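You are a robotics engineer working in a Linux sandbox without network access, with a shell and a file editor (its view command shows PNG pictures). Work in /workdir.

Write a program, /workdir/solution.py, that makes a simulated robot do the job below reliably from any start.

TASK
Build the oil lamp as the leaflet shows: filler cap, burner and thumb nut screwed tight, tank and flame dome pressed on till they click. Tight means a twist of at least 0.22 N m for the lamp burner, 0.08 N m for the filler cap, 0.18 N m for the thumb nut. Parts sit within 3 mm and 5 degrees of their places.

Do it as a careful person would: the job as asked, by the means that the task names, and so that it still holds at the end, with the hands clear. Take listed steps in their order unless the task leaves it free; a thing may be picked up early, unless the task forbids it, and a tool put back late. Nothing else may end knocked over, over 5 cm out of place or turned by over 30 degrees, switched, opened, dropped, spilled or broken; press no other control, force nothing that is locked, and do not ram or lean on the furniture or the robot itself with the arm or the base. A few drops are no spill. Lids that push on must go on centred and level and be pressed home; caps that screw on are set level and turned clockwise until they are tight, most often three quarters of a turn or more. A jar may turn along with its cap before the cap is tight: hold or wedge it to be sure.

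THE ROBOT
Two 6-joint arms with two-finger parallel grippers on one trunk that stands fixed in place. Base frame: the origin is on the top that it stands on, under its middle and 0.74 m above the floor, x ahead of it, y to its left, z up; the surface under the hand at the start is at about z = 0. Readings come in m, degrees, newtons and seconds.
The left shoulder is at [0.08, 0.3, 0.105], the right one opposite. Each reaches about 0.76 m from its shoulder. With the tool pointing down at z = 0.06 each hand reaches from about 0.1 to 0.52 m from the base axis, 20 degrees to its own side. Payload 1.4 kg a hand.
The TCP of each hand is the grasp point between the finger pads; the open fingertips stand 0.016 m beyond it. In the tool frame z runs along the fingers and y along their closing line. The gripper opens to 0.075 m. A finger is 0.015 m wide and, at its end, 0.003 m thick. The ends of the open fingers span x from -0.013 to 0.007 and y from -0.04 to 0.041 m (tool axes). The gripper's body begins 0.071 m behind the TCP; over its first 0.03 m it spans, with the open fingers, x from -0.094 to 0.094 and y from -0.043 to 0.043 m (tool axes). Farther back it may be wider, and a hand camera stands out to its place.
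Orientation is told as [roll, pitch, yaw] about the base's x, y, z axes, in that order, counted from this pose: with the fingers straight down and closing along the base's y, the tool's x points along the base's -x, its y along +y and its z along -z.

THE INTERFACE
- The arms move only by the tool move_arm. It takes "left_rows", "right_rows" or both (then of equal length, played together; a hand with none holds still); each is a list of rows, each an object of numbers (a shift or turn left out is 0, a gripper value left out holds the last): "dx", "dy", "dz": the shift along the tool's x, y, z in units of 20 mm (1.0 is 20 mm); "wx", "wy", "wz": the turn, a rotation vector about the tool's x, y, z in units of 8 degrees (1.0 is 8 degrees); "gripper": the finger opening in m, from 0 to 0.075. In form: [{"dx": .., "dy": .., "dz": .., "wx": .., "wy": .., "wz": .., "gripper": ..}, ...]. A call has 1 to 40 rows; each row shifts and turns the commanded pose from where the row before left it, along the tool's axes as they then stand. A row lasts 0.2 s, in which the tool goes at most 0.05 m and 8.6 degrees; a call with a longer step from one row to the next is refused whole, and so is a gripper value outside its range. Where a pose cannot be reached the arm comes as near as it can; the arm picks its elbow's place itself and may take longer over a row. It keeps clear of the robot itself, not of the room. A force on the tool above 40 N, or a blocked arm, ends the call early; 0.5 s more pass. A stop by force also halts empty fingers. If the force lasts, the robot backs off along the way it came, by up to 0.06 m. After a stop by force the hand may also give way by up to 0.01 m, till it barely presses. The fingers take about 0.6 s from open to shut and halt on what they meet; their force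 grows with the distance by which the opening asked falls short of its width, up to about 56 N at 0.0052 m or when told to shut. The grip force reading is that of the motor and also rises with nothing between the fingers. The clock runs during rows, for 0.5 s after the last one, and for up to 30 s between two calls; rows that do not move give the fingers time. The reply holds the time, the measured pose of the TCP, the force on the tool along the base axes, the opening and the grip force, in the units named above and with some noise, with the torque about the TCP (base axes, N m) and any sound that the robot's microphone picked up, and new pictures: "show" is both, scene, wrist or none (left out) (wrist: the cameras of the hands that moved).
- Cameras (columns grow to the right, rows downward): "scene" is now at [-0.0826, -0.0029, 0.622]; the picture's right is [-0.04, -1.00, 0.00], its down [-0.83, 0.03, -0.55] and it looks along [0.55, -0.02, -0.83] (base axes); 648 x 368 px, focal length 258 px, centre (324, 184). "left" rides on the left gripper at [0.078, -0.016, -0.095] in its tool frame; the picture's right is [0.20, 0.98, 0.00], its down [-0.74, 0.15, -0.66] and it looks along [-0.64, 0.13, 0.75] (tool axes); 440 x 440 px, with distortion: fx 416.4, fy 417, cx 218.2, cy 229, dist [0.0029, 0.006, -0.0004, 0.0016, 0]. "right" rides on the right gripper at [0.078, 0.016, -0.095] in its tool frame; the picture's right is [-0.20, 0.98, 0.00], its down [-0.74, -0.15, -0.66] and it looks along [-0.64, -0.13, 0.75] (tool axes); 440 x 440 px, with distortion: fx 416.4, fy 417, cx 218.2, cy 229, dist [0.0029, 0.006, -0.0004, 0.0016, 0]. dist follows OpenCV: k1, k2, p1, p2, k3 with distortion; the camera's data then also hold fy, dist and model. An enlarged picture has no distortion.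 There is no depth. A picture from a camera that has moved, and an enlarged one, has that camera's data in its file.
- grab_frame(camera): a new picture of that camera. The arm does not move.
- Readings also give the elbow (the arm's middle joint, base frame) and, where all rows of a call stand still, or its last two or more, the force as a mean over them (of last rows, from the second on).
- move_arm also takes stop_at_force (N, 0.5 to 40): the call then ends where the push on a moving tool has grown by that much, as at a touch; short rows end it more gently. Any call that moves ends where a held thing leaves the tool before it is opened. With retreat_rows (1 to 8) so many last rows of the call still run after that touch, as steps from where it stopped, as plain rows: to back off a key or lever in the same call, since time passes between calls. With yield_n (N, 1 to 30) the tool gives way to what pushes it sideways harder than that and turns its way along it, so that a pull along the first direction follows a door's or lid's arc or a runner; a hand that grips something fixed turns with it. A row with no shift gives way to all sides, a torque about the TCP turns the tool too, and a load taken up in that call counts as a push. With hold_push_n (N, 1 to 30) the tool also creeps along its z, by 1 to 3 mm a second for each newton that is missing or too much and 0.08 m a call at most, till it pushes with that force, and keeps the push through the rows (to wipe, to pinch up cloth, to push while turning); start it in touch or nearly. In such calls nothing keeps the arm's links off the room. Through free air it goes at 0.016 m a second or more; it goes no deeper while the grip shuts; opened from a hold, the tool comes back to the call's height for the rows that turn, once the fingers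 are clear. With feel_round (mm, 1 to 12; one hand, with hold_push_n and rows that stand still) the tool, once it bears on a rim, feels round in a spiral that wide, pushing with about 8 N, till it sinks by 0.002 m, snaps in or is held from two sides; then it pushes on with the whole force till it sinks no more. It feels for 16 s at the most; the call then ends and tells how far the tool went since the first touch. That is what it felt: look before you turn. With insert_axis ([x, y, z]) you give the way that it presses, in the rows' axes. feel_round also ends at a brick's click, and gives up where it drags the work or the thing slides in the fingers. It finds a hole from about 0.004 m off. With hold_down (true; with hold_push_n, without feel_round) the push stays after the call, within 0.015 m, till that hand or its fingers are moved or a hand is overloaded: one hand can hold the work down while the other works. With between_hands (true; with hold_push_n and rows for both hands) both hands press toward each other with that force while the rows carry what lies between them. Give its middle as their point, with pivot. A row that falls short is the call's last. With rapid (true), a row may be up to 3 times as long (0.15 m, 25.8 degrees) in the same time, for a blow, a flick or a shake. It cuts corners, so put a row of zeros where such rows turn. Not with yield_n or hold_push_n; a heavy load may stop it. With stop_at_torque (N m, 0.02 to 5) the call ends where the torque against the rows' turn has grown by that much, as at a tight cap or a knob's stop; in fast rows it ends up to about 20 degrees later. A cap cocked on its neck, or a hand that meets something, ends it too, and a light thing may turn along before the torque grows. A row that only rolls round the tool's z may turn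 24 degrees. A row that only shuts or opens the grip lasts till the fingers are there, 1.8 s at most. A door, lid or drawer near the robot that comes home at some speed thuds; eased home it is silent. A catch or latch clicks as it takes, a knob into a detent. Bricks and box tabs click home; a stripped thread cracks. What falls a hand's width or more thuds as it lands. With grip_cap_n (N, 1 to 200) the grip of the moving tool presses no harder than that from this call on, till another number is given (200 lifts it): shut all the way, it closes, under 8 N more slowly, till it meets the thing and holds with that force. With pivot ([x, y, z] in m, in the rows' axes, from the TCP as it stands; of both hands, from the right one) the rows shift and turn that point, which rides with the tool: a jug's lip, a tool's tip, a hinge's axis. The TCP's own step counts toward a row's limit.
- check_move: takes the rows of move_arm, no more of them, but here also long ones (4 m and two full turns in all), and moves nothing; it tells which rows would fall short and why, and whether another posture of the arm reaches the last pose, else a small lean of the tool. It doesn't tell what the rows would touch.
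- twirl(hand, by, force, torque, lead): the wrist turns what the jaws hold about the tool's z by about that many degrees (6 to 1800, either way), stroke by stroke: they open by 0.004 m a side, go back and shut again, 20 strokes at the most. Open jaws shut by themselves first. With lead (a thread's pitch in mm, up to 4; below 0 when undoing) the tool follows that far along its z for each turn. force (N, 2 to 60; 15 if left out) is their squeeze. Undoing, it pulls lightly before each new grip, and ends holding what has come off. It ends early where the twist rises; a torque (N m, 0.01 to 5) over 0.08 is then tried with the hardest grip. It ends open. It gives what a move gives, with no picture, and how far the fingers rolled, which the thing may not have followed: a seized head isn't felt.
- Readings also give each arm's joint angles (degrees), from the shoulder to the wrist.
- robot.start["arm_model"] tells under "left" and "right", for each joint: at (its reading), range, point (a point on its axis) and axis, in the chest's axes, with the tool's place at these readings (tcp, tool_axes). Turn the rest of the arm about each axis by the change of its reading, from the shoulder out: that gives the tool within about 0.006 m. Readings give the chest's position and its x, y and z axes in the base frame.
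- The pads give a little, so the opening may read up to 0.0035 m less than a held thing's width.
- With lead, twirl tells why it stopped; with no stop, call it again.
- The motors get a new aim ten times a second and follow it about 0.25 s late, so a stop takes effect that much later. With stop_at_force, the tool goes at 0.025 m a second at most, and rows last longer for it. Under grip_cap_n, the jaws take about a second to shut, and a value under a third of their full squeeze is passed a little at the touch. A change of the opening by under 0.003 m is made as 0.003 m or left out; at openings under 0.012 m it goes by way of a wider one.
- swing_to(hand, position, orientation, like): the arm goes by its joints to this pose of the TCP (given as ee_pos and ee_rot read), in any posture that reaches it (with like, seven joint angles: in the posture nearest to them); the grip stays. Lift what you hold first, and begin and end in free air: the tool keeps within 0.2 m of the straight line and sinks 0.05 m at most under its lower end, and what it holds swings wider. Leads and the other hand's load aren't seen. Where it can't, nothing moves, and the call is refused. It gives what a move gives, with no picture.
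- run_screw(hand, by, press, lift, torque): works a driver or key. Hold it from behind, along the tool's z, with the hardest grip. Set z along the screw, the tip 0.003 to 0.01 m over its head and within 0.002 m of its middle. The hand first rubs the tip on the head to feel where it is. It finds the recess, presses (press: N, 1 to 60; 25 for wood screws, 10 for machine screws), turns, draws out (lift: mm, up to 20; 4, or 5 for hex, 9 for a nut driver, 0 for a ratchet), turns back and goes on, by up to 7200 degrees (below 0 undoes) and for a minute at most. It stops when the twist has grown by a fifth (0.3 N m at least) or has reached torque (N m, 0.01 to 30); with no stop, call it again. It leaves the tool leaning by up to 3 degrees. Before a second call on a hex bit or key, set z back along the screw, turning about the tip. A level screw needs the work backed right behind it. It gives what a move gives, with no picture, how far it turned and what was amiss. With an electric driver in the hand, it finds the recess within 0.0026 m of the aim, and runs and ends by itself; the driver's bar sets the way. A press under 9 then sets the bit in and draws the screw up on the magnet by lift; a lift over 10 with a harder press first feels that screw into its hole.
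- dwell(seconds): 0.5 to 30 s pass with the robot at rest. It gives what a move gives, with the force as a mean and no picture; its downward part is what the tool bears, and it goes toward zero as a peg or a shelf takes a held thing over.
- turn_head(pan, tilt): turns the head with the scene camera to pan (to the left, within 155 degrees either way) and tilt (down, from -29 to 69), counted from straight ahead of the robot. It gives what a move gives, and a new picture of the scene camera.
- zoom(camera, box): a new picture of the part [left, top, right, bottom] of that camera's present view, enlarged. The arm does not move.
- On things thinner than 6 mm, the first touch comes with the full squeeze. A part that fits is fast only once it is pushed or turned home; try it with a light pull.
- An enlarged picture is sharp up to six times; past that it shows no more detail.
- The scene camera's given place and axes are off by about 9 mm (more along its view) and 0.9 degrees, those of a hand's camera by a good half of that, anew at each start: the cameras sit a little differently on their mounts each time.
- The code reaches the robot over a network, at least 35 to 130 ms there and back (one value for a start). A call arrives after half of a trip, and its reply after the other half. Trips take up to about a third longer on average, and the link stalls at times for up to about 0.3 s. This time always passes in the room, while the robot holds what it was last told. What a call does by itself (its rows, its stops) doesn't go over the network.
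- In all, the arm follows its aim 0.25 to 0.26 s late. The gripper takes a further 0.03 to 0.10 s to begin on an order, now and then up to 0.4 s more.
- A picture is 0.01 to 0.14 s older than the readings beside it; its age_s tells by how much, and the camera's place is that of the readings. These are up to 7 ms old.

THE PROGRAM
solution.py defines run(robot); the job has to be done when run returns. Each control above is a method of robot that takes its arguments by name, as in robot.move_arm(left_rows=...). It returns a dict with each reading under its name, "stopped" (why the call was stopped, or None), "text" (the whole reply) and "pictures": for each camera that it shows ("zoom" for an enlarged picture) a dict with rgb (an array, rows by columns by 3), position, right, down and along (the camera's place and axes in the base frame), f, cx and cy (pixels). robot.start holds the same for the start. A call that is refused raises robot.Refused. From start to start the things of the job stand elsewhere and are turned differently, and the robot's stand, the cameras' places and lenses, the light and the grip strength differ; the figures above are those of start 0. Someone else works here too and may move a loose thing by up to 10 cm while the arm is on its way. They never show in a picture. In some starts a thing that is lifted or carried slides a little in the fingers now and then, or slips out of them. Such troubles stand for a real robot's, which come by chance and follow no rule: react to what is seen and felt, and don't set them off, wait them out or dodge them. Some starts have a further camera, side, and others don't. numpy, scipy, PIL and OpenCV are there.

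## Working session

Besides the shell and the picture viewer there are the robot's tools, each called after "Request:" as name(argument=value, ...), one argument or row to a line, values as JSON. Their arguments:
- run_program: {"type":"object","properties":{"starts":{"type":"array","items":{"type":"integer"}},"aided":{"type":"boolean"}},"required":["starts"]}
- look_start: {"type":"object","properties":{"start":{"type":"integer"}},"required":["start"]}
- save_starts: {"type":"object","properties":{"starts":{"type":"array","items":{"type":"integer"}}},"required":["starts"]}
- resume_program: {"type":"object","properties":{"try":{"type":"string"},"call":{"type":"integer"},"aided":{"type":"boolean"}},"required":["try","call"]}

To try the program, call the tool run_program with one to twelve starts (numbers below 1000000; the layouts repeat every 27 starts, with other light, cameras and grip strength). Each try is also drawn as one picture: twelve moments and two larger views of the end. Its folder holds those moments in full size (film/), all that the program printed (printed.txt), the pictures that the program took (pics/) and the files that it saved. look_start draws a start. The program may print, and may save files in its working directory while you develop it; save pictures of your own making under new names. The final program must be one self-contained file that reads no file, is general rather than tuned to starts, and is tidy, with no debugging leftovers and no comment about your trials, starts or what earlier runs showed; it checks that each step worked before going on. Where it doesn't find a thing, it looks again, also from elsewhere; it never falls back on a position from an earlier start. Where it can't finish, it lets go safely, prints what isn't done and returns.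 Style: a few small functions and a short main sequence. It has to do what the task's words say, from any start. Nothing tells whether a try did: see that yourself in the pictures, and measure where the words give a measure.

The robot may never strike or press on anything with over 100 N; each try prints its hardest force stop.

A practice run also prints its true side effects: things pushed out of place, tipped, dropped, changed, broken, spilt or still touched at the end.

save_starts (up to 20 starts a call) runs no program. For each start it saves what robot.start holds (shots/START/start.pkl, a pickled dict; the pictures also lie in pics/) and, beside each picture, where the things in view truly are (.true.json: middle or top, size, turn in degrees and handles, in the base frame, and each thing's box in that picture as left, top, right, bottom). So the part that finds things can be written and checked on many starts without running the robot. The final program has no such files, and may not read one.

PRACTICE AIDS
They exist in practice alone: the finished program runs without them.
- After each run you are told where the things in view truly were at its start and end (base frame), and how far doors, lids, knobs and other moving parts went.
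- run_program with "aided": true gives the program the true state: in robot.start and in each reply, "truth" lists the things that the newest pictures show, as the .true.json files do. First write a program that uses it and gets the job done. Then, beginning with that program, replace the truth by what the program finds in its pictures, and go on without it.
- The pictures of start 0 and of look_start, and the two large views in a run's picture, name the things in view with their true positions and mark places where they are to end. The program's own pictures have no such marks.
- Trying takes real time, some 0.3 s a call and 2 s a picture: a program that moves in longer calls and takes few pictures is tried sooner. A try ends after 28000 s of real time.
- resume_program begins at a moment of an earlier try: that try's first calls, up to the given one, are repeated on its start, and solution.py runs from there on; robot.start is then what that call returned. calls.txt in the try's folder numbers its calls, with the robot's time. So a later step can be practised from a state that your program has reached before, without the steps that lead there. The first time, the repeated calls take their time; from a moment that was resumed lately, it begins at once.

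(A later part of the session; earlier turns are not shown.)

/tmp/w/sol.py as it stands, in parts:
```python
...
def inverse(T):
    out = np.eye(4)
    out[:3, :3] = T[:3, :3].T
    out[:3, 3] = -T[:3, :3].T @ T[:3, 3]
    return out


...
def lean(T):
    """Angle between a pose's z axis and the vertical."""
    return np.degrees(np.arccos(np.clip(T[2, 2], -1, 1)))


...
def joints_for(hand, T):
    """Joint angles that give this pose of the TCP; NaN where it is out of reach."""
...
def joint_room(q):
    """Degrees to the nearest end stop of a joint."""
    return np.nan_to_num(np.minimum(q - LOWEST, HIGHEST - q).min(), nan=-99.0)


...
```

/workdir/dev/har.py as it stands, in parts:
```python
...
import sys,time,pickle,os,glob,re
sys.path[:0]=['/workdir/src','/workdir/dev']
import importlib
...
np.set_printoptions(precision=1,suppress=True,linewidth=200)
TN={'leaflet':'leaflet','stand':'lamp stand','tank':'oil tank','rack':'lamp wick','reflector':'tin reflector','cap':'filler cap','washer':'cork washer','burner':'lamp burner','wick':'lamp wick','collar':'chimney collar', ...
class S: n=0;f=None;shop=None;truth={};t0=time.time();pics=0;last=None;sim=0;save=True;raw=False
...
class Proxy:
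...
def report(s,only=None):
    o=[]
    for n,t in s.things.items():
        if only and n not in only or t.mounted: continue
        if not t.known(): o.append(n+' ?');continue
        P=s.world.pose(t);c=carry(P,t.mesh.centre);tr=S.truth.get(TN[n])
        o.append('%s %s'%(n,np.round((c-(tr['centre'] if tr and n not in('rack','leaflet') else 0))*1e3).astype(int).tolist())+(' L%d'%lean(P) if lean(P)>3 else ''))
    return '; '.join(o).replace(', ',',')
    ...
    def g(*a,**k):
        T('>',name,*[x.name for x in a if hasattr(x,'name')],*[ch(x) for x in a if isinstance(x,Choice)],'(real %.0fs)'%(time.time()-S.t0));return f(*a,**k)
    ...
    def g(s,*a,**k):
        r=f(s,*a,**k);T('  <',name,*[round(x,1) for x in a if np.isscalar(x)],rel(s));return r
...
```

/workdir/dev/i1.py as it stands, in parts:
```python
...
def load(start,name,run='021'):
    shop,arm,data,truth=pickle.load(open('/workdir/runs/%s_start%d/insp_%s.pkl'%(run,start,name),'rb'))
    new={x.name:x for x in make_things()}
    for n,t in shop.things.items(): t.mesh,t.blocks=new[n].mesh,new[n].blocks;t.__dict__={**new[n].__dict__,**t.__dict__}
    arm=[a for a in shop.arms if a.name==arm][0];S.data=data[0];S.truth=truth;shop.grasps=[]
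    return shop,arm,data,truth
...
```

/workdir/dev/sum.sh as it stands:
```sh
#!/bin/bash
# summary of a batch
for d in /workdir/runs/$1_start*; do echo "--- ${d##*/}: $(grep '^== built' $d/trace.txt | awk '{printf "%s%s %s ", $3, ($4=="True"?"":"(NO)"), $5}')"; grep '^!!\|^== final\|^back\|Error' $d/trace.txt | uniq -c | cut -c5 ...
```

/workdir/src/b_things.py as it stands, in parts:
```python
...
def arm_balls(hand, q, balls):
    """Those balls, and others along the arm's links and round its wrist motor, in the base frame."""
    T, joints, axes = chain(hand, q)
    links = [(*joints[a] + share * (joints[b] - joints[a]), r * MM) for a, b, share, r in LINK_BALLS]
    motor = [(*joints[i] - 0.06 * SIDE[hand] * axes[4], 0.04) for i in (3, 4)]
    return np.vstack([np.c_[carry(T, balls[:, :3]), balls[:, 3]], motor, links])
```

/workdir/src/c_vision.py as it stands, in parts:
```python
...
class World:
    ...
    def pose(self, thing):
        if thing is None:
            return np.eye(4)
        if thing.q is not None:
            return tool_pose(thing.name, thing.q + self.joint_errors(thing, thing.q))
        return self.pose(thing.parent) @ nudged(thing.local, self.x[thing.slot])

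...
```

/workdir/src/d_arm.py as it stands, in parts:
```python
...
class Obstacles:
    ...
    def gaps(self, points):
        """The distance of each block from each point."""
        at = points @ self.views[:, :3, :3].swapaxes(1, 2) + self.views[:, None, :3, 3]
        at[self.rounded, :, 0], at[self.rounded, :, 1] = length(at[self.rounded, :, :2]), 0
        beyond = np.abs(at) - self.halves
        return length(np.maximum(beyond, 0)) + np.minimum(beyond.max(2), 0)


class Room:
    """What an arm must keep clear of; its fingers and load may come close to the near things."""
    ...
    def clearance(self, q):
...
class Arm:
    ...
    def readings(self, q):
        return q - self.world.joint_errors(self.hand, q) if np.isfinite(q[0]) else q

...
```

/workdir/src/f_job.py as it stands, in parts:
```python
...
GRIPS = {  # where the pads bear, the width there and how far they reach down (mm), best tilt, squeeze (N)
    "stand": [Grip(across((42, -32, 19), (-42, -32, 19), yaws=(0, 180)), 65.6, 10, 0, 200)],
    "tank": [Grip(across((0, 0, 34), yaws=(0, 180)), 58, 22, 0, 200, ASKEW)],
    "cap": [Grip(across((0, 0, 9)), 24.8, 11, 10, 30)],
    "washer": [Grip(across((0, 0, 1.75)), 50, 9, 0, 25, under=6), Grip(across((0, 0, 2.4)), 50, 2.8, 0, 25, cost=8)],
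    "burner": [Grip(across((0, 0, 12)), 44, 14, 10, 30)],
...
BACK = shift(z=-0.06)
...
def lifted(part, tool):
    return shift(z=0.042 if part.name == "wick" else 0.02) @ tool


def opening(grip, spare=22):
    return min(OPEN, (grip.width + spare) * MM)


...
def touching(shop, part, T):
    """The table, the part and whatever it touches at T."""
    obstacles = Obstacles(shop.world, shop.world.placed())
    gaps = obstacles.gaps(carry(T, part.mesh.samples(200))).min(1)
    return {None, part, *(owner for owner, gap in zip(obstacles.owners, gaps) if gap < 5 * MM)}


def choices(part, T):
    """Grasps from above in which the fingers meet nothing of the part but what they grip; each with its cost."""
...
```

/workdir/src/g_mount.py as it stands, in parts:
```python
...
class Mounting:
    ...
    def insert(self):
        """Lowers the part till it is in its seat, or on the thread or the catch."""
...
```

View /tmp/w/lay.png

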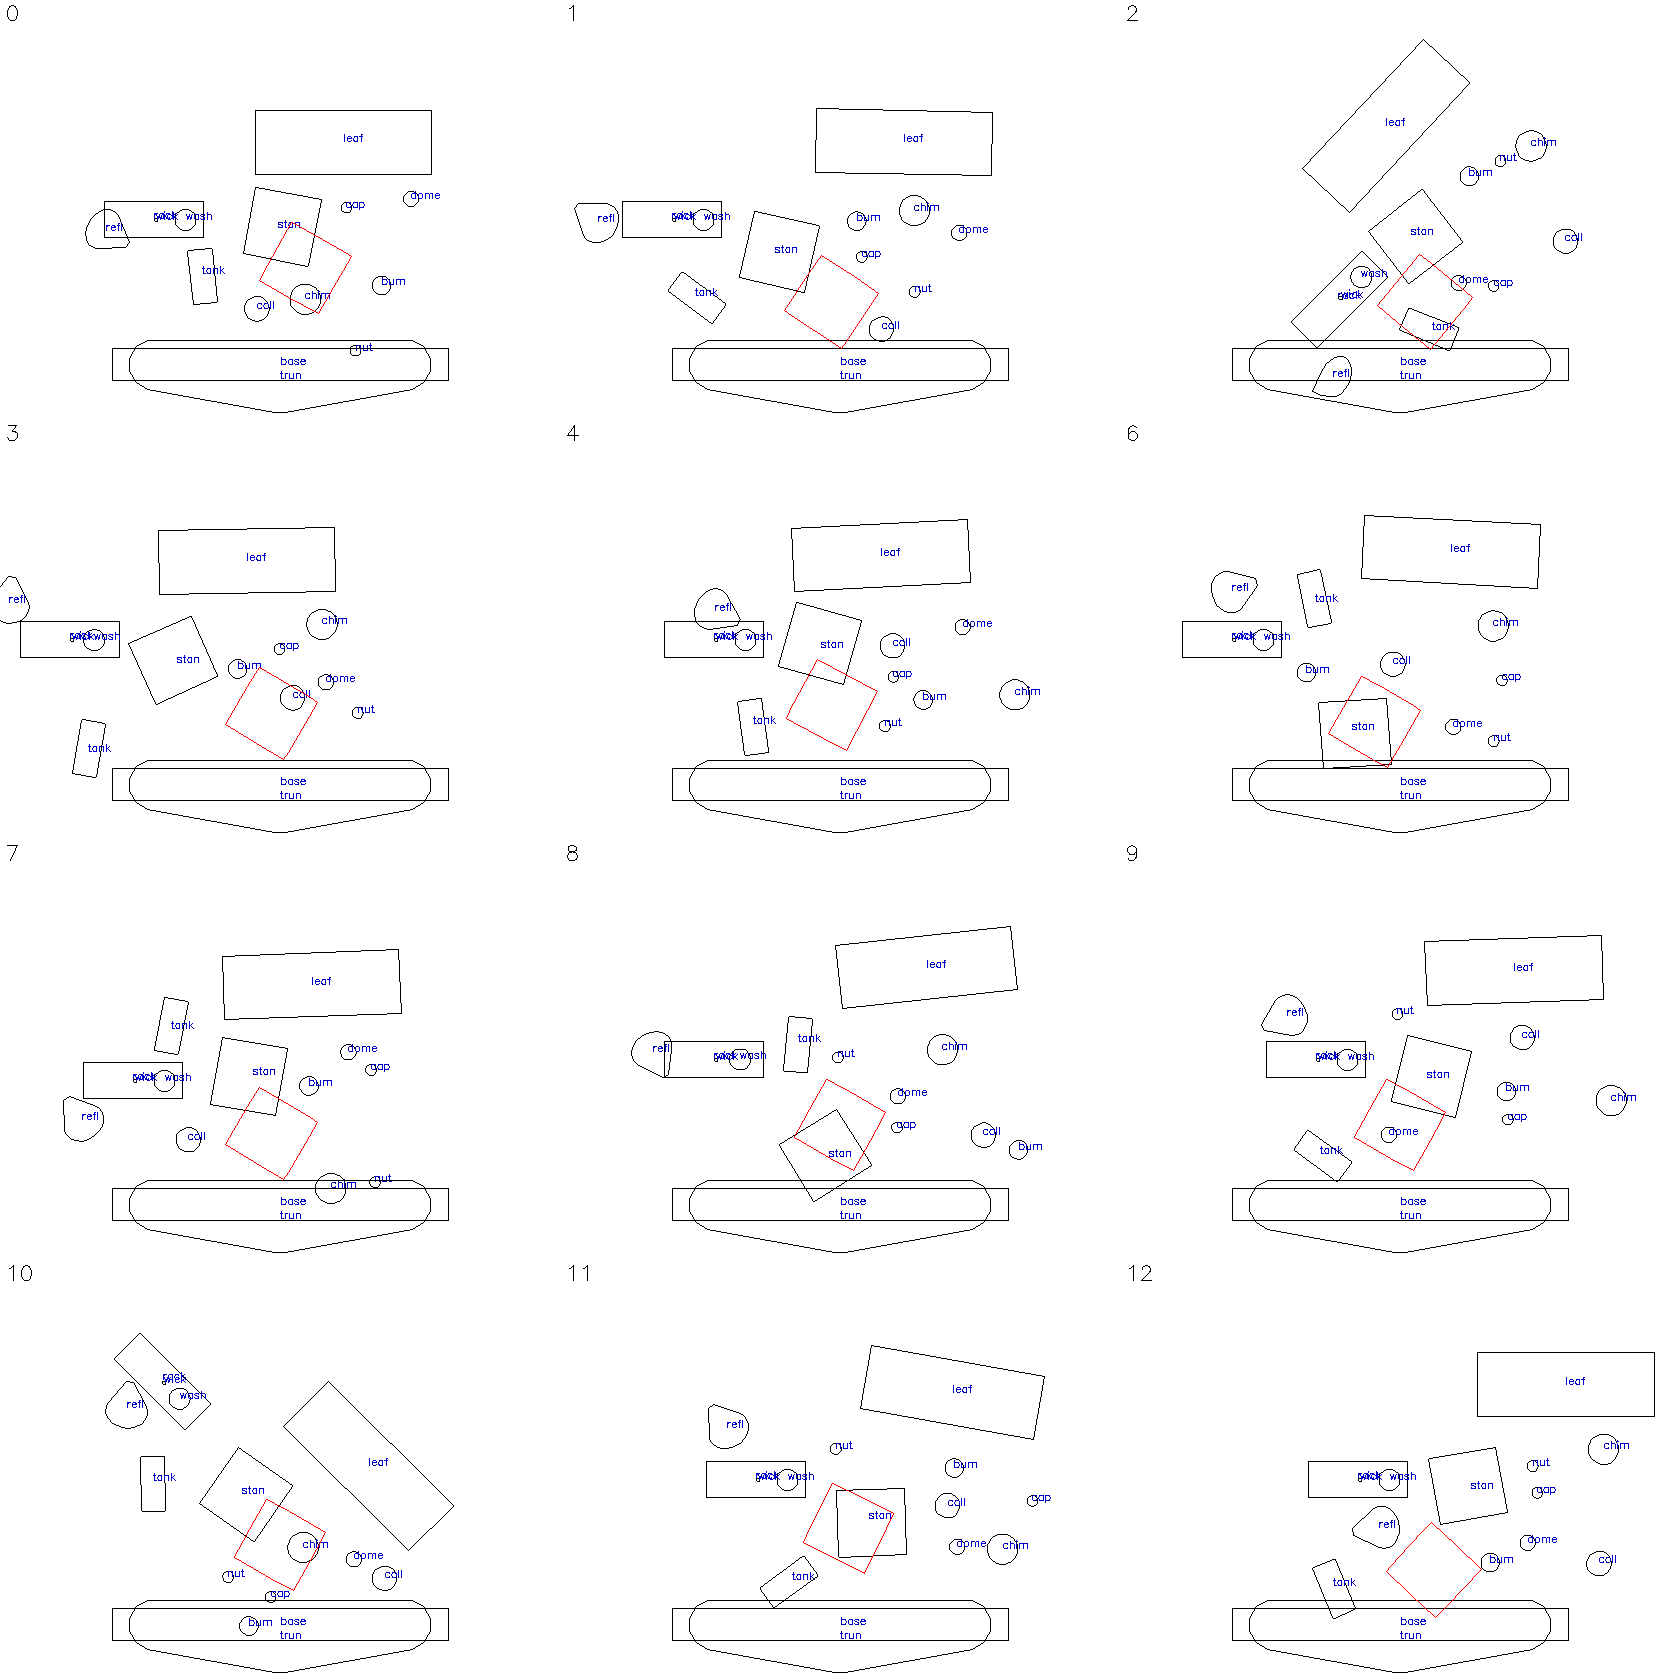

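```bash
cd /tmp/w; ls /workdir/runs/027_start10/trouble*; cat > t42.py <<'E'
import sys; sys.path.insert(0,'/workdir/dev')
from har import *
import glob
f=sorted(glob.glob('/workdir/runs/027_start10/trouble*'))[1]
shop,tr=pickle.load(open(f,'rb'));part=shop.things['washer'];w=shop.world
print(report(shop));X=w.pose(part);print(X[:3,3]*1e3,lean(X),tr['cork washer'])
print('in rack',(inverse(w.pose(shop.things['rack']))@X)[:3,3]*1e3)
near=touching(shop,part,X);print([getattr(n,'name',None) for n in near])
arm=shop.arms[0];trunk=w.things['trunk']
for grip in GRIPS['washer']:
    room=Room(arm,opening(grip),near,[arm.other,trunk]);why=collections.Counter()
    for cost,c,tool,held in choices(part,X):
        if c.grip is not grip: continue
        for k,P in enumerate((tool,tool@BACK,lifted(part,tool))):
            q=joints_for('left',P)
            if joint_room(arm.readings(q))<=4: why['ik',k]+=1;break
            if room.clearance(q)<=.004:
                B=arm_balls('left',q,room.balls);g=room.obstacles.gaps(B[:,:3])-B[:,3];g=np.where(room.lenient&(g>-MM),1,g)
                why[getattr(room.obstacles.owners[g.min(1).argmin()],'name','table'),k,int(g.min(0).argmin()),round(g.min()*1e3),c.tilt]+=1;break
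        else: why['ok',c.tilt]+=1
    print(grip.under,why)
E
OMP_NUM_THREADS=1 python3 t42.py; grep -n "^!!" /workdir/runs/027_start10/trace.txt | head -3; ls /workdir/runs/027_start10/*.jpg | tail -30 | tr '\n' ' '
```

```text
/workdir/runs/027_start10/trouble209.pkl
/workdir/runs/027_start10/trouble227.pkl
/workdir/runs/027_start10/trouble245.pkl
/workdir/runs/027_start10/trouble263.pkl
/workdir/runs/027_start10/trouble282.pkl
/workdir/runs/027_start10/trouble301.pkl
/workdir/runs/027_start10/trouble319.pkl
/workdir/runs/027_start10/trouble338.pkl
/workdir/runs/027_start10/trouble356.pkl
/workdir/runs/027_start10/trouble374.pkl
/workdir/runs/027_start10/trouble392.pkl
leaflet [446,-198,137]; stand [273,-22,106]; rack [636,299,49]; washer [602,260,4]; burner [57,77,22]; wick [632,295,59]; collar [181,-245,10]; dome [224,-170,20]; nut [173,130,7]; chimney [352,451,80]; reflector [577,382,16] L53
[601.8 260.1   2. ] 1.6086417466878529 {'name': 'cork washer', 'centre': [0.598, 0.239, 0.01], 'size': [0.05, 0.05, 0.004], 'yaw': -135.0, 'tilt': 0, 'foot_top_z': [0.008, 0.012]}
in rack [46.7  1.1  2.4]
[None, 'rack', 'washer']
6 Counter({('ik', 0): 495, ('rack', 0, 21, -7, 30): 5, ('rack', 0, 21, -7, 35): 5, ('rack', 0, 21, -7, 40): 5, ('rack', 0, 1, -7, 25): 4, ('rack', 0, 21, -7, 45): 4, ('rack', 0, 21, -7, 20): 2, ('rack', 0, 21, -6, 50): 2, ('rack', 0, 21, -6, 45): 2, ('table', 0, 50, -24, 55): 2, ('table', 0, 50, -36, 60): 2, ('table', 0, 50, -23, 55): 2, ('table', 0, 50, -35, 60): 2, ('table', 0, 50, -10, 50): 2, ('wick', 0, 43, -7, 20): 1, ('table', 0, 50, -9, 50): 1, ('table', 0, 50, -21, 55): 1, ('table', 0, 50, -33, 60): 1, ('wick', 0, 43, -8, 20): 1, ('table', 0, 50, -8, 50): 1, ('table', 0, 50, -20, 55): 1, ('table', 0, 50, -32, 60): 1, ('rack', 0, 21, -7, 50): 1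, ('table', 0, 50, -19, 55): 1, ('table', 0, 50, -31, 60): 1, ('table', 0, 50, -18, 55): 1, ('table', 0, 50, -30, 60): 1, ('rack', 0, 21, -6, 30): 1, ('rack', 0, 21, -6, 35): 1, ('rack', 0, 21, -6, 40): 1, ('table', 0, 50, -17, 55): 1, ('table', 0, 50, -29, 60): 1, ('table', 0, 20, -40, -60): 1, ('table', 0, 20, -34, -55): 1, ('table', 0, 20, -27, -50): 1, ('reflector', 0, 43, -24, -45): 1, ('rack', 0, 33, -17, -40): 1, ('reflector', 0, 42, -18, -35): 1, ('reflector', 0, 42, -21, -30): 1, ('reflector', 0, 42, -21, -25): 1, ('rack', 0, 31, -14, -20): 1, ('rack', 0, 31, -16, -15): 1, ('table', 0, 41, -38, -60): 1, ('table', 0, 41, -32, -55): 1, ('table', 0, 41, -25, -50): 1, ('table', 0, 41, -16, -45): 1, ('rack', 0, 28, -8, -40): 1, ('rack', 0, 25, -7, -35): 1, ('rack', 0, 25, -7, -30): 1, ('rack', 0, 21, -6, -25): 1, ('rack', 0, 0, -6, -20): 1, ('rack', 0, 0, -7, -15): 1, ('rack', 0, 0, -7, -10): 1, ('wick', 0, 45, -12, 35): 1, ('reflector', 0, 50, -15, 40): 1, ('reflector', 0, 50, -24, 45): 1, ('reflector', 0, 50, -22, 50): 1, ('rack', 0, 8, -12, 25): 1, ('rack', 0, 8, -13, 30): 1, ('rack', 0, 8, -14, 35): 1, ('rack', 0, 8, -14, 40): 1, ('rack', 0, 8, -13, 45): 1, ('reflector', 0, 50, -15, 50): 1, ('rack', 0, 9, -10, 20): 1, ('wick', 0, 18, -12, 25): 1, ('wick', 0, 15, -12, 30): 1, ('rack', 0, 9, -12, 35): 1, ('wick', 0, 19, -12, 40): 1, ('wick', 0, 16, -12, 45): 1, ('table', 0, 50, -11, 50): 1, ('rack', 0, 7, -10, 20): 1, ('rack', 0, 7, -10, 25): 1, ('wick', 0, 13, -10, 30): 1, ('wick', 0, 16, -11, 35): 1, ('rack', 0, 7, -8, 40): 1, ('wick', 0, 20, -9, 45): 1, ('wick', 0, 13, -9, 20): 1, ('wick', 0, 16, -8, 25): 1, ('table', 0, 50, -22, 55): 1, ('table', 0, 50, -34, 60): 1})
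0 Counter({('ik', 0): 496, ('rack', 0, 0, -5, 35): 6, ('rack', 0, 0, -5, 40): 6, ('rack', 0, 0, -5, 45): 6, ('rack', 0, 0, -5, 30): 5, ('rack', 0, 0, -5, 50): 5, ('rack', 0, 0, -5, 25): 4, ('rack', 0, 0, -5, 20): 3, ('table', 0, 50, -31, 60): 3, ('table', 0, 50, -18, 55): 2, ('table', 0, 50, -16, 55): 1, ('table', 0, 50, -28, 60): 1, ('table', 0, 50, -15, 55): 1, ('table', 0, 50, -27, 60): 1, ('table', 0, 50, -14, 55): 1, ('table', 0, 50, -26, 60): 1, ('table', 0, 50, -13, 55): 1, ('table', 0, 50, -25, 60): 1, ('table', 0, 50, -12, 55): 1, ('table', 0, 50, -24, 60): 1, ('reflector', 0, 48, -38, -60): 1, ('reflector', 0, 48, -31, -55): 1, ('reflector', 0, 43, -25, -50): 1, ('reflector', 0, 43, -22, -45): 1, ('reflector', 0, 44, -20, -40): 1, ('reflector', 0, 42, -21, -35): 1, ('reflector', 0, 42, -24, -30): 1, ('reflector', 0, 42, -17, -25): 1, ('rack', 0, 31, -14, -20): 1, ('rack', 0, 31, -15, -15): 1, ('table', 0, 41, -34, -60): 1, ('table', 0, 41, -28, -55): 1, ('table', 0, 41, -21, -50): 1, ('table', 0, 41, -12, -45): 1, ('rack', 0, 22, -6, -40): 1, ('rack', 0, 22, -6, -35): 1, ('rack', 0, 22, -5, -30): 1, ('rack', 0, 22, -5, -25): 1, ('rack', 0, 22, -5, -20): 1, ('rack', 0, 22, -6, -15): 1, ('rack', 0, 22, -6, -10): 1, ('wick', 0, 45, -10, 35): 1, ('reflector', 0, 50, -11, 40): 1, ('reflector', 0, 50, -20, 45): 1, ('reflector', 0, 50, -26, 50): 1, ('table', 0, 50, -19, 55): 1, ('rack', 0, 8, -11, 25): 1, ('rack', 0, 8, -13, 30): 1, ('rack', 0, 8, -14, 35): 1, ('rack', 0, 8, -14, 40): 1, ('rack', 0, 8, -13, 45): 1, ('rack', 0, 8, -12, 50): 1, ('reflector', 0, 50, -20, 55): 1, ('rack', 0, 8, -10, 20): 1, ('wick', 0, 18, -11, 25): 1, ('wick', 0, 15, -13, 30): 1, ('rack', 0, 6, -9, 35): 1, ('wick', 0, 19, -11, 40): 1, ('wick', 0, 16, -12, 45): 1, ('rack', 0, 7, -9, 50):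 1, ('wick', 0, 15, -11, 20): 1, ('rack', 0, 7, -10, 25): 1, ('rack', 0, 7, -10, 30): 1, ('wick', 0, 16, -12, 35): 1, ('rack', 0, 7, -9, 40): 1, ('rack', 0, 7, -7, 45): 1, ('rack', 0, 1, -6, 50): 1, ('table', 0, 50, -30, 60): 1, ('wick', 0, 13, -10, 20): 1, ('wick', 0, 16, -8, 25): 1, ('wick', 0, 16, -5, 30): 1, ('table', 0, 50, -5, 50): 1, ('table', 0, 50, -17, 55): 1, ('table', 0, 50, -29, 60): 1})
252:!! washer: no way to move the washer
268:!! washer: no way to move the washer
284:!! washer: no way to move the washer
/workdir/runs/027_start10/v166.jpg /workdir/runs/027_start10/v167.jpg /workdir/runs/027_start10/v174.jpg /workdir/runs/027_start10/v183.jpg /workdir/runs/027_start10/v189.jpg /workdir/runs/027_start10/v196.jpg /workdir/runs/027_start10/v205.jpg /workdir/runs/027_start10/v209.jpg /workdir/runs/027_start10/v225_survey.jpg /workdir/runs/027_start10/v227.jpg /workdir/runs/027_start10/v243_survey.jpg /workdir/runs/027_start10/v245.jpg /workdir/runs/027_start10/v261_survey.jpg /workdir/runs/027_start10/v263.jpg /workdir/runs/027_start10/v279_survey.jpg /workdir/runs/027_start10/v282.jpg /workdir/runs/027_start10/v298_survey.jpg /workdir/runs/027_start10/v301.jpg /workdir/runs/027_start10/v317_survey.jpg /workdir/runs/027_start10/v319.jpg /workdir/runs/027_start10/v335_survey.jpg /workdir/runs/027_start10/v338.jpg /workdir/runs/027_start10/v354_survey.jpg /workdir/runs/027_start10/v356.jpg /workdir/runs/027_start10/v372_survey.jpg /workdir/runs/027_start10/v374.jpg /workdir/runs/027_start10/v390_survey.jpg /workdir/runs/027_start10/v392.jpg /workdir/runs/027_start10/v408_survey.jpg /workdir/runs/027_start10/v410.jpg 
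```

```bash
cd /workdir; bash dev/sum.sh 027 | cut -c1-220; grep -n "left the tool\|leaves\|left the" runs/027_start12/trace.txt | cut -c1-260
```

```text
--- 027_start10: tank t245 cap t402 washer(NO) t711 
 12 !! washer: no way to move the washer
  1 !! not done: washer, burner, wick, collar, dome, reflector, nut, chimney
  1 == final tank 0.3/-0.3/0.7 cap 0.5/0.9/5.0
--- 027_start11: tank t208 cap t365 washer t536 burner t779 wick t927 collar t1000 dome t1094 reflector t1219 nut t1656 chimney t1772 
  2 !! washer: the left hand has no proper grip
  1 !! wick: the left arm was stopped: stopped in row 5 (left hand): the force on the tool changed by as much as was asked; the commanded pose now lies on the row's line, as far along as the tool 
  1 !! nut: the nut does not get tight
  1 !! chimney: the chimney does not show in its place
  1 !! the lamp is built
  1 == final tank 0.9/0.4/0.2 cap 0.0/0.6/0.5 washer 1.3/0.2/0.2 burner 0.2/0.6/0.3 wick 1.1/-0.1/0.3 collar 1.0/0.1/0.4 dome 0.6/-0.1/1.6 reflector 0.8/0.5/1.5 nut 0.5/1.0/1.4 chimney 0.4/1.0/0.3
--- 027_start12: tank t329 cap t562 washer t626 burner t924 wick t1045 collar t1185 dome t1312 reflector(NO) t1803 
  1 !! cap: the cap does not show in its place
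  1 !! wick: the wick does not show in its place
  1 !! collar: the right arm was stopped: stopped in row 16 (right hand): the held thing left the tool; the commanded pose is now the measured one
 10 !! reflector: the lamp is not where it was
  1 !! reflector: the left arm was stopped: stopped in row 13 (left hand): the held thing left the tool; the commanded pose is now the measured one
  1 !! reflector: the right arm was stopped: stopped in row 8 (right hand): the held thing left the tool; the commanded pose is now the measured one
  1 !! not done: reflector, nut, chimney
  1 == final tank 1.1/0.6/0.3 cap 0.1/0.6/0.7 washer 1.2/0.2/0.2 burner 0.2/0.6/0.6 wick 0.7/-0.3/0.3 collar 1.0/0.1/0.4 dome 0.2/-0.1/0.7
--- 027_start3: tank t309 cap t491 washer t610 burner t833 wick t987 collar t1068 dome t1145 reflector t1302 nut t1733 chimney t1818 
  1 !! washer: the left arm was stopped: stopped in row 3 (left hand): the force on the tool changed by as much as was asked; the commanded pose now lies on the row's line, as far along as the too
  1 !! wick: the left hand has no proper grip
  1 !! wick: the wick does not show in its place
  1 !! reflector: a pose is out of reach
  1 !! nut: the nut does not get tight
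  1 !! the lamp is built
  1 == final tank 0.8/0.3/0.2 cap 0.2/0.6/0.0 washer 1.2/0.2/0.3 burner 0.3/0.7/0.4 wick 1.6/-0.1/0.9 collar 1.0/0.2/0.6 dome 0.1/-0.0/0.3 reflector 0.5/0.7/1.6 nut 0.5/0.7/0.7 chimney 1.2/1.2/1.2
--- 027_start6: tank t346 cap t638 washer t760 burner t999 wick t1074 collar t1151 dome t1238 reflector t1336 nut t1803 chimney t2155 
  1 !! tank: the left hand has no proper grip
  1 !! washer: the left hand has no proper grip
  1 !! nut: the nut does not get tight
  6 !! chimney: the lamp is not where it was
  1 !! the lamp is built
  1 == final tank 0.8/0.6/0.6 cap 0.1/0.7/0.8 washer 1.2/0.2/0.6 burner 0.3/0.4/0.1 wick 0.5/-0.2/0.3 collar 2.6/0.2/0.4 dome 0.4/-0.1/0.2 reflector 0.3/0.3/1.0 nut 0.6/0.4/0.2 chimney 0.7/-0.8/0.
--- 027_start7: tank t261 cap t412 washer t481 burner t686 wick t760 collar t842 dome t939 reflector t1031 nut t1545 chimney t1655 
  1 !! tank: the tank does not show in its place
  1 !! nut: the right arm was stopped: out of reach
  1 !! nut: the nut does not get tight
  1 !! the lamp is built
  1 == final tank 0.7/0.2/0.1 cap 0.1/0.7/0.4 washer 1.1/0.3/0.7 burner 0.3/0.6/0.2 wick 0.7/-0.1/0.2 collar 1.1/0.5/0.5 dome 0.2/0.1/1.1 reflector 0.6/0.4/1.7 nut 0.7/0.7/0.6 chimney 1.4/0.3/0.8
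672:#567 t1093  R n40  p [ 323.1 -368.9   96.5] F [ 0.1  0.  -0.4] M [-0.01, 0.02, -0.01] g10.4/0 stopped in row 16: the held thing left the tool
673:!! collar: the right arm was stopped: stopped in row 16 (right hand): the held thing left the tool; the commanded pose is now the measured one
1049:#936 t1709  L n28  p [382.2 165.7 440.9] F [0.2 0.  0.8] M [-0.01, 0.02, -0.02] g0.0/45 heard: thud, thud | stopped in row 13: the held thing left the tool
1050:!! reflector: the left arm was stopped: stopped in row 13 (left hand): the held thing left the tool; the commanded pose is now the measured one
1126:#1010 t1803  R n12  p [222.6 163.8  82.9] F [ 0.7  1.2 -0.2] M [0.01, -0.04, 0.03] g0.0/45 stopped in row 8: the held thing left the tool
1127:!! reflector: the right arm was stopped: stopped in row 8 (right hand): the held thing left the tool; the commanded pose is now the measured one
```

```bash
cd /workdir; sed -n '655,720p' runs/027_start12/trace.txt | cut -c1-200 | grep -v "^#[0-9]* t[0-9]*  [LR] n[0-9]*  p.*g[0-9./]* *$"; echo ......; sed -n '1030,1135p' runs/027_start12/trace.txt | cut -c1-200| grep -v "^#[0-9]* t[0-9]*  [LR] n[0-9]*  p.*g[0-9./]* *$"
```

```text
#552 t1066  R n1 {'grip_cap_n': 200} p [ 338.  -296.4  516.5] F [0.5 0.7 1.6] M [0.03, 0.05, 0.0] g75.0/0 
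  ask r True
> take collar right w58 f15 t15 a0 (real 979s)
#554 t1068  R n1 {'grip_cap_n': 200} p [ 338.1 -296.4  516.5] F [-0.1  0.4  1.6] M [-0.01, 0.03, 0.03] g75.0/0 
  #557 look R: fingers 0.79/0.1, collar 0.59/1.9 
  #559 look R: fingers 0.83/0.0, collar 0.61/0.3 
#562 t1082  R n4 {'stop_at_force': 15} p [ 210.  -471.8   24.3] F [ 0.6 -0.   0.7] M [0.04, -0.02, -0.05] g75.0/0 
#564 t1085  R n1 {'grip_cap_n': 30} p [ 208.1 -472.9   21. ] F [0.3 0.1 0.4] M [0.03, 0.04, -0.01] g55.6/27 
  #566 look R: fingers 0.83/0.0, collar 0.61/0.5 
#567 t1093  R n40  p [ 323.1 -368.9   96.5] F [ 0.1  0.  -0.4] M [-0.01, 0.02, -0.01] g10.4/0 stopped in row 16: the held thing left the tool
!! collar: the right arm was stopped: stopped in row 16 (right hand): the held thing left the tool; the commanded pose is now the measured one
> recover (real 997s)
#569 t1095  L n1 {'grip_cap_n': 200} p [338.9 299.7 521.6] F [ 0.   0.1 -0.5] M [-0.02, -0.03, 0.02] g50.8/0 
#571 t1097  R n1 {'grip_cap_n': 200} p [ 322.8 -370.1   96.5] F [-0.4  0.1 -0.4] M [0.04, -0.01, -0.01] g15.0/0 
#572 t1099  R n7 {'stop_at_force': 15} p [ 317.1 -359.2  134.5] F [-0.9 -0.1 -1.3] M [0.0, -0.04, 0.04] g15.0/0 
#574 t1106 turn_head R n0 {'pan': 0, 'tilt': 55} p [ 335.6 -300.2  517.9] F [-0.3  0.1 -0.7] M [0.0, 0.01, -0.01] g15.0/0 
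  #583 bearings scene True stand 0.63/0.0, tank 0.63/0.1, rack 0.61/0.2, cap 0.68/0.1, washer 0.69/0.1, burner 0.45/0.0, wick 0.70/0.0, dome 0.60/0.1, nut 0.62/0.1, chimney 0.54/0.1, reflector 0.69/0.
  find collar True 0.9s
  survey leaflet [633,-395,133]; stand [3,-1,0]; rack [407,99,49]; collar [1,-2,0]; dome [2,-2,0]; nut [3,-2,-1]; chimney [2,-2,0]; reflector [2,-2,-1] L51
  #586 bearings right camera True collar 0.53/0.1, dome 0.76/0.1, nut 0.61/0.1, chimney 0.51/0.1
  find collar True 2.5s
  #586 review gone [] collar [2,-2,0]
> mount collar (real 1026s)
> take collar right w58 f2 t15 a0 (real 1028s)
#587 t1128  R n1 {'grip_cap_n': 200} p [ 237.  -439.9   94.9] F [ 0.7 -0.4  0.2] M [-0.02, 0.07, -0.01] g74.6/0 
  #589 look R: fingers 0.71/0.0, collar 0.60/0.5, nut 0.61/0.5 
  #591 look R: fingers 0.70/0.0, collar 0.63/0.7, nut 0.62/0.1 
#593 t1136  R n4 {'stop_at_force': 15} p [ 310.7 -404.4   22.4] F [-0.  -0.1  0.4] M [0.01, 0.0, 0.02] g74.6/0 
#598 t1142  R n1 {'grip_cap_n': 30} p [ 312.4 -406.5   21.9] F [-0.2  0.1 -0.5] M [0.01, -0.02, 0.04] g56.0/28 
  #600 look R: fingers 0.75/0.0, collar 0.64/0.4, nut 0.67/0.8 
  #603 look R: fingers 0.78/0.0, collar 0.62/0.1, stand 0.76/1.0, tank 0.77/0.2, rack 0.47/0.4, washer 0.84/0.2, burner 0.51/0.1, reflector 0.75/0.7 
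  #606 look R: fingers 0.69/0.0, tank 0.80/0.0, burner 0.57/0.1, collar 0.61/0.1, stand 0.86/0.0, rack 0.48/0.1, washer 0.76/0.1, reflector 0.69/0.4 
  #607 look L: fingers 0.72/0.1, tank 0.75/3.4, burner 0.62/0.1, collar 0.91/0.9, stand 0.93/0.7, cap 0.85/0.1, washer 0.82/0.0, wick 0.62/0.2, dome 0.84/0.1 
  < measure rel [ 1.3  0.7 55.7] lean 0.6 yaw 160 err [ 0.1  0.7 -0.5] ttilt 0
#608 t1166  R n3 {'stop_at_force': 12} p [167.6 -41.9 150.8] F [0.8 1.2 0.7] M [-0.07, 0.04, 0.0] g55.8/28 
  #609 look R: fingers 0.67/0.0, tank 0.75/0.2, burner 0.56/0.6, collar 0.59/0.2, stand 0.80/0.1, rack 0.45/0.2, washer 0.68/0.0, reflector 0.64/0.5 
  #610 look L: fingers 0.73/0.1, tank 0.83/0.6, burner 0.61/0.1, collar 0.78/0.2, cap 0.85/0.0, washer 0.79/0.0, wick 0.67/0.1, dome 0.83/0.4 
  < measure rel [-0.1 -0.7 45.6] lean 0.1 yaw 160 err [-0.2  0.5 -0.6] ttilt 0
  #611 look R: fingers 0.68/0.0, tank 0.81/0.0, burner 0.56/0.1, collar 0.58/0.1, stand 0.82/0.0, rack 0.49/0.1, washer 0.69/0.0, reflector 0.69/0.3 
  #612 look L: fingers 0.73/0.0, tank 0.84/0.2, burner 0.63/0.0, collar 0.80/0.0, cap 0.84/0.0, washer 0.78/0.0, wick 0.69/0.1, dome 0.83/0.1 
  < measure rel [-0.  -0.7 45.6] lean 0.1 yaw 160 err [-0.2  0.4 -0.6] ttilt 0
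......
  #916 look L: fingers 0.82/0.0, reflector 0.58/0.0, chimney 0.31/1.2 
  #917 look L: fingers 0.82/0.0, reflector 0.58/0.0, chimney 0.35/0.0 MISS tank stand
  < measure rel [-0.2  0.6 83.9] lean 0.6 yaw 0 
!! reflector: the lamp is not where it was
> recover (real 1685s)
#919 t1685  L n8 {'stop_at_force': 15} p [240.4 -88.2 345.8] F [ 0.2  2.  -2.9] M [-0.04, -0.01, -0.02] g15.0/59 
#921 t1687  R n1 {'grip_cap_n': 200} p [ 334.8 -296.7  543.2] F [-0.1  0.  -1.8] M [-0.03, -0.05, -0.03] g74.8/0 
#925 t1698 turn_head R n0 {'pan': 0, 'tilt': 55} p [ 339.6 -298.9  515.4] F [ 0.6 -1.   0.8] M [0.03, 0.04, 0.02] g74.8/0 
  #934 bearings scene True stand 0.62/0.0, tank 0.61/0.2, rack 0.65/0.1, cap 0.67/0.0, washer 0.52/0.1, wick 0.66/0.0, collar 0.60/0.1, dome 0.70/0.0, nut 0.63/0.1, chimney 0.55/0.1, reflector 0.71/0.
  survey leaflet [633,-395,133]; stand [2,-2,0]; rack [408,98,48]; nut [3,-3,-1]; chimney [2,-3,0]; reflector [7,1,-2] L30
  #935 look L: fingers 0.84/0.0, reflector 0.58/0.1 
> mount reflector (real 1713s)
#936 t1709  L n28  p [382.2 165.7 440.9] F [0.2 0.  0.8] M [-0.01, 0.02, -0.02] g0.0/45 heard: thud, thud | stopped in row 13: the held thing left the tool
!! reflector: the left arm was stopped: stopped in row 13 (left hand): the held thing left the tool; the commanded pose is now the measured one
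> recover (real 1715s)
#938 t1711  L n1 {'grip_cap_n': 200} p [382.1 166.1 441. ] F [ 0.4 -0.1  0.2] M [0.01, 0.0, -0.04] g15.0/0 
#940 t1712  R n1 {'grip_cap_n': 200} p [ 339.7 -298.8  515.1] F [-0.  -0.3  0. ] M [0.0, -0.03, -0.01] g74.8/0 
#942 t1717 turn_head R n0 {'pan': 0, 'tilt': 55} p [ 339.7 -298.7  515.1] F [-0.1 -0.2 -0.5] M [0.01, -0.03, -0.03] g74.8/0 
  #951 bearings scene True stand 0.63/0.0, tank 0.61/0.2, rack 0.64/0.1, cap 0.69/0.0, washer 0.52/0.1, wick 0.65/0.1, collar 0.60/0.1, dome 0.71/0.0, nut 0.65/0.1, chimney 0.55/0.0
  find reflector True 11.7s
  survey leaflet [633,-395,133]; stand [2,-2,0]; rack [408,98,48]; nut [3,-3,-1]; chimney [2,-3,0]; reflector [2,-1,0] L89
  #954 bearings left camera True stand 0.53/0.0, tank 0.62/0.1, rack 0.51/0.1, washer 0.57/0.1, burner 0.74/0.0, collar 0.59/0.1, dome 0.73/0.1, reflector 0.56/0.2
  find reflector True 17.9s
  #954 review gone [] reflector [4,-3,-1] L89
> mount reflector (real 1774s)
#957 t1770  L n1 {'grip_cap_n': 200} p [340.  301.6 515.2] F [-0.3 -0.1 -1.5] M [0.02, 0.04, -0.01] g37.0/0 
  ask l True
  ask l True
  ask l True
  ask l True
  ask l True
  ask l True
  ask l True
  ask l True
  ask l True
  ask l True
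  ask l True
  ask l True
> make_room reflector (real 1789s)
  ask l True
  ask l True
  ask l True
  ask l True
  ask l True
  ask l True
  ask l True
  ask l True
  ask l True
  ask l True
  ask l True
  ask l True
> set_aside reflector (real 1792s)
  ask l True
  ask l True
  ask l True
  ask l True
  ask l True
  ask l True
  ask l True
  ask l True
  ask l True
  ask l True
  ask l True
  ask l True
> take reflector right w16 f1 t130 a0 (real 1796s)
#994 t1778  R n1 {'grip_cap_n': 200} p [ 339.6 -298.7  515.3] F [ 0.1 -0.   0.1] M [0.02, -0.01, -0.03] g37.6/0 
  #997 look R: fingers 0.70/0.1, reflector 0.61/3.1 
  #999 look R: fingers 0.66/0.1, reflector 0.62/0.3 
#1005 t1796  R n4 {'stop_at_force': 15} p [227.4 220.9  50.3] F [-0.8 -1.6  0.3] M [-0.01, 0.05, 0.02] g37.6/0 
#1007 t1799  R n1 {'grip_cap_n': 200} p [228.3 224.8  49.2] F [1.1 1.  2.6] M [-0.19, -0.04, 0.05] g15.2/59 
  #1009 look R: fingers 0.73/0.0, reflector 0.55/0.7 
> lay_down right (real 1812s)
#1010 t1803  R n12  p [222.6 163.8  82.9] F [ 0.7  1.2 -0.2] M [0.01, -0.04, 0.03] g0.0/45 stopped in row 8: the held thing left the tool
!! reflector: the right arm was stopped: stopped in row 8 (right hand): the held thing left the tool; the commanded pose is now the measured one
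== built reflector False t1803 real 1814 cpu 366
#1012 t1805  L n1 {'grip_cap_n': 200} p [340.2 302.1 519. ] F [-0.1  0.  -0.9] M [-0.01, 0.0, 0.02] g52.0/0 
#1014 t1807  R n1 {'grip_cap_n': 200} p [222.6 164.2  83.2] F [-0.6 -1.1 -0.7] M [0.02, 0.05, 0.0] g15.0/0 
#1015 t1810  R n6 {'stop_at_force': 15} p [242.  146.  109.8] F [-0.2  0.2 -1. ] M [-0.04, -0.02, -0.05] g15.0/0 
```

```bash
cd /workdir; cat dev/f3.py dev/sub.py; cat dev/lint.py
```

```text
from fake import *
def settled(th,X):
    if th.name in ANGULAR: return X
    r=min(RESTS[th.name],key=lambda r:abs(r[0]-lean(X)));return shift(*X[:2,3])@resting(th,r,heading(X[:,2])-90)@turn(2,37)
def chainplan(shop,th,n=4):
    o=[]
    for k in range(n):
        t=time.time();a,c=plan_mount(shop,th)
        if a: return o+['MOUNT '+a.name[0]+' '+ch(c)]
        W=takings(shop,th)
        if not W: return o+['NO TAKING']
        try: X,a,c=find_laying(shop,th,W)
        except Trouble as e: return o+[str(e).upper()]
        o+=['lay %s L%.0f r%.0f %s %s (%.0fs)'%((X[:2,3]*1e3).round(),lean(X),np.degrees(np.arcsin(X[2,0])),a.name[0],ch(c),time.time()-t)];shop.world.put(th,settled(th,X),doubt())
    return o+['LOOP']
if __name__=='__main__':
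    for s in ():
        shop=make(s);place(shop);seat(shop,list(STEPS)[:7]);print(s,*chainplan(shop,shop.things['reflector']))
    rng=np.random.default_rng(0)
    for n in sys.argv[1:]:
      for rest in RESTS[n][n!='wick':]:
        for k in range(2):
            shop=make(1);place(shop);seat(shop,list(STEPS)[:list(STEPS).index(n)]);th=shop.things[n]
            sp,room=free_spots(shop,th,NOWHERE);sp=sp[length(sp-(.25,0,0))<.33];p=sp[rng.integers(len(sp))]
            shop.world.put(th,shift(*p)@resting(th,rest,rng.uniform(0,360)),doubt());print(n,rest,(p[:2]*1e3).round(),*chainplan(shop,th))
def sub(p,*pairs):
    p='/workdir/src/'+p;s=open(p).read()
    for a,b in pairs:
        if isinstance(a,tuple):
            assert s.count(a[0])==1,(p,a[0],s.count(a[0]))
            i=s.index(a[0]);j=s.index(a[1],i+1) if a[1] else len(s);s=s[:i]+b+s[j:]
        else:
            assert s.count(a)==1,(p,a,s.count(a))
            s=s.replace(a,b)
    open(p,'w').write(s)
import ast,builtins,sys,symtable
src=open('/tmp/w/sol.py').read();top=symtable.symtable(src,'s','exec');G={s.get_name() for s in top.get_symbols() if s.is_assigned() or s.is_imported() or s.is_namespace()};used=set()
def walk(t):
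    for s in t.get_symbols():
        if s.is_referenced() and s.is_global():
            used.add(s.get_name())
            if s.get_name() not in G and not hasattr(builtins,s.get_name()): print('undefined',s.get_name(),t.get_name())
    for c in t.get_children(): walk(c)
walk(top);print('unused',G-used)
tree=ast.parse(src);attrs={n.attr for n in ast.walk(tree) if isinstance(n,ast.Attribute)}
print('unused methods',[f.name for c in tree.body if isinstance(c,ast.ClassDef) for f in c.body if isinstance(f,ast.FunctionDef) and f.name not in attrs and f.name[0]!='_'])
print(len(src.split('\n')),'lines; long',sum(len(l)>130 for l in src.split('\n')))
```

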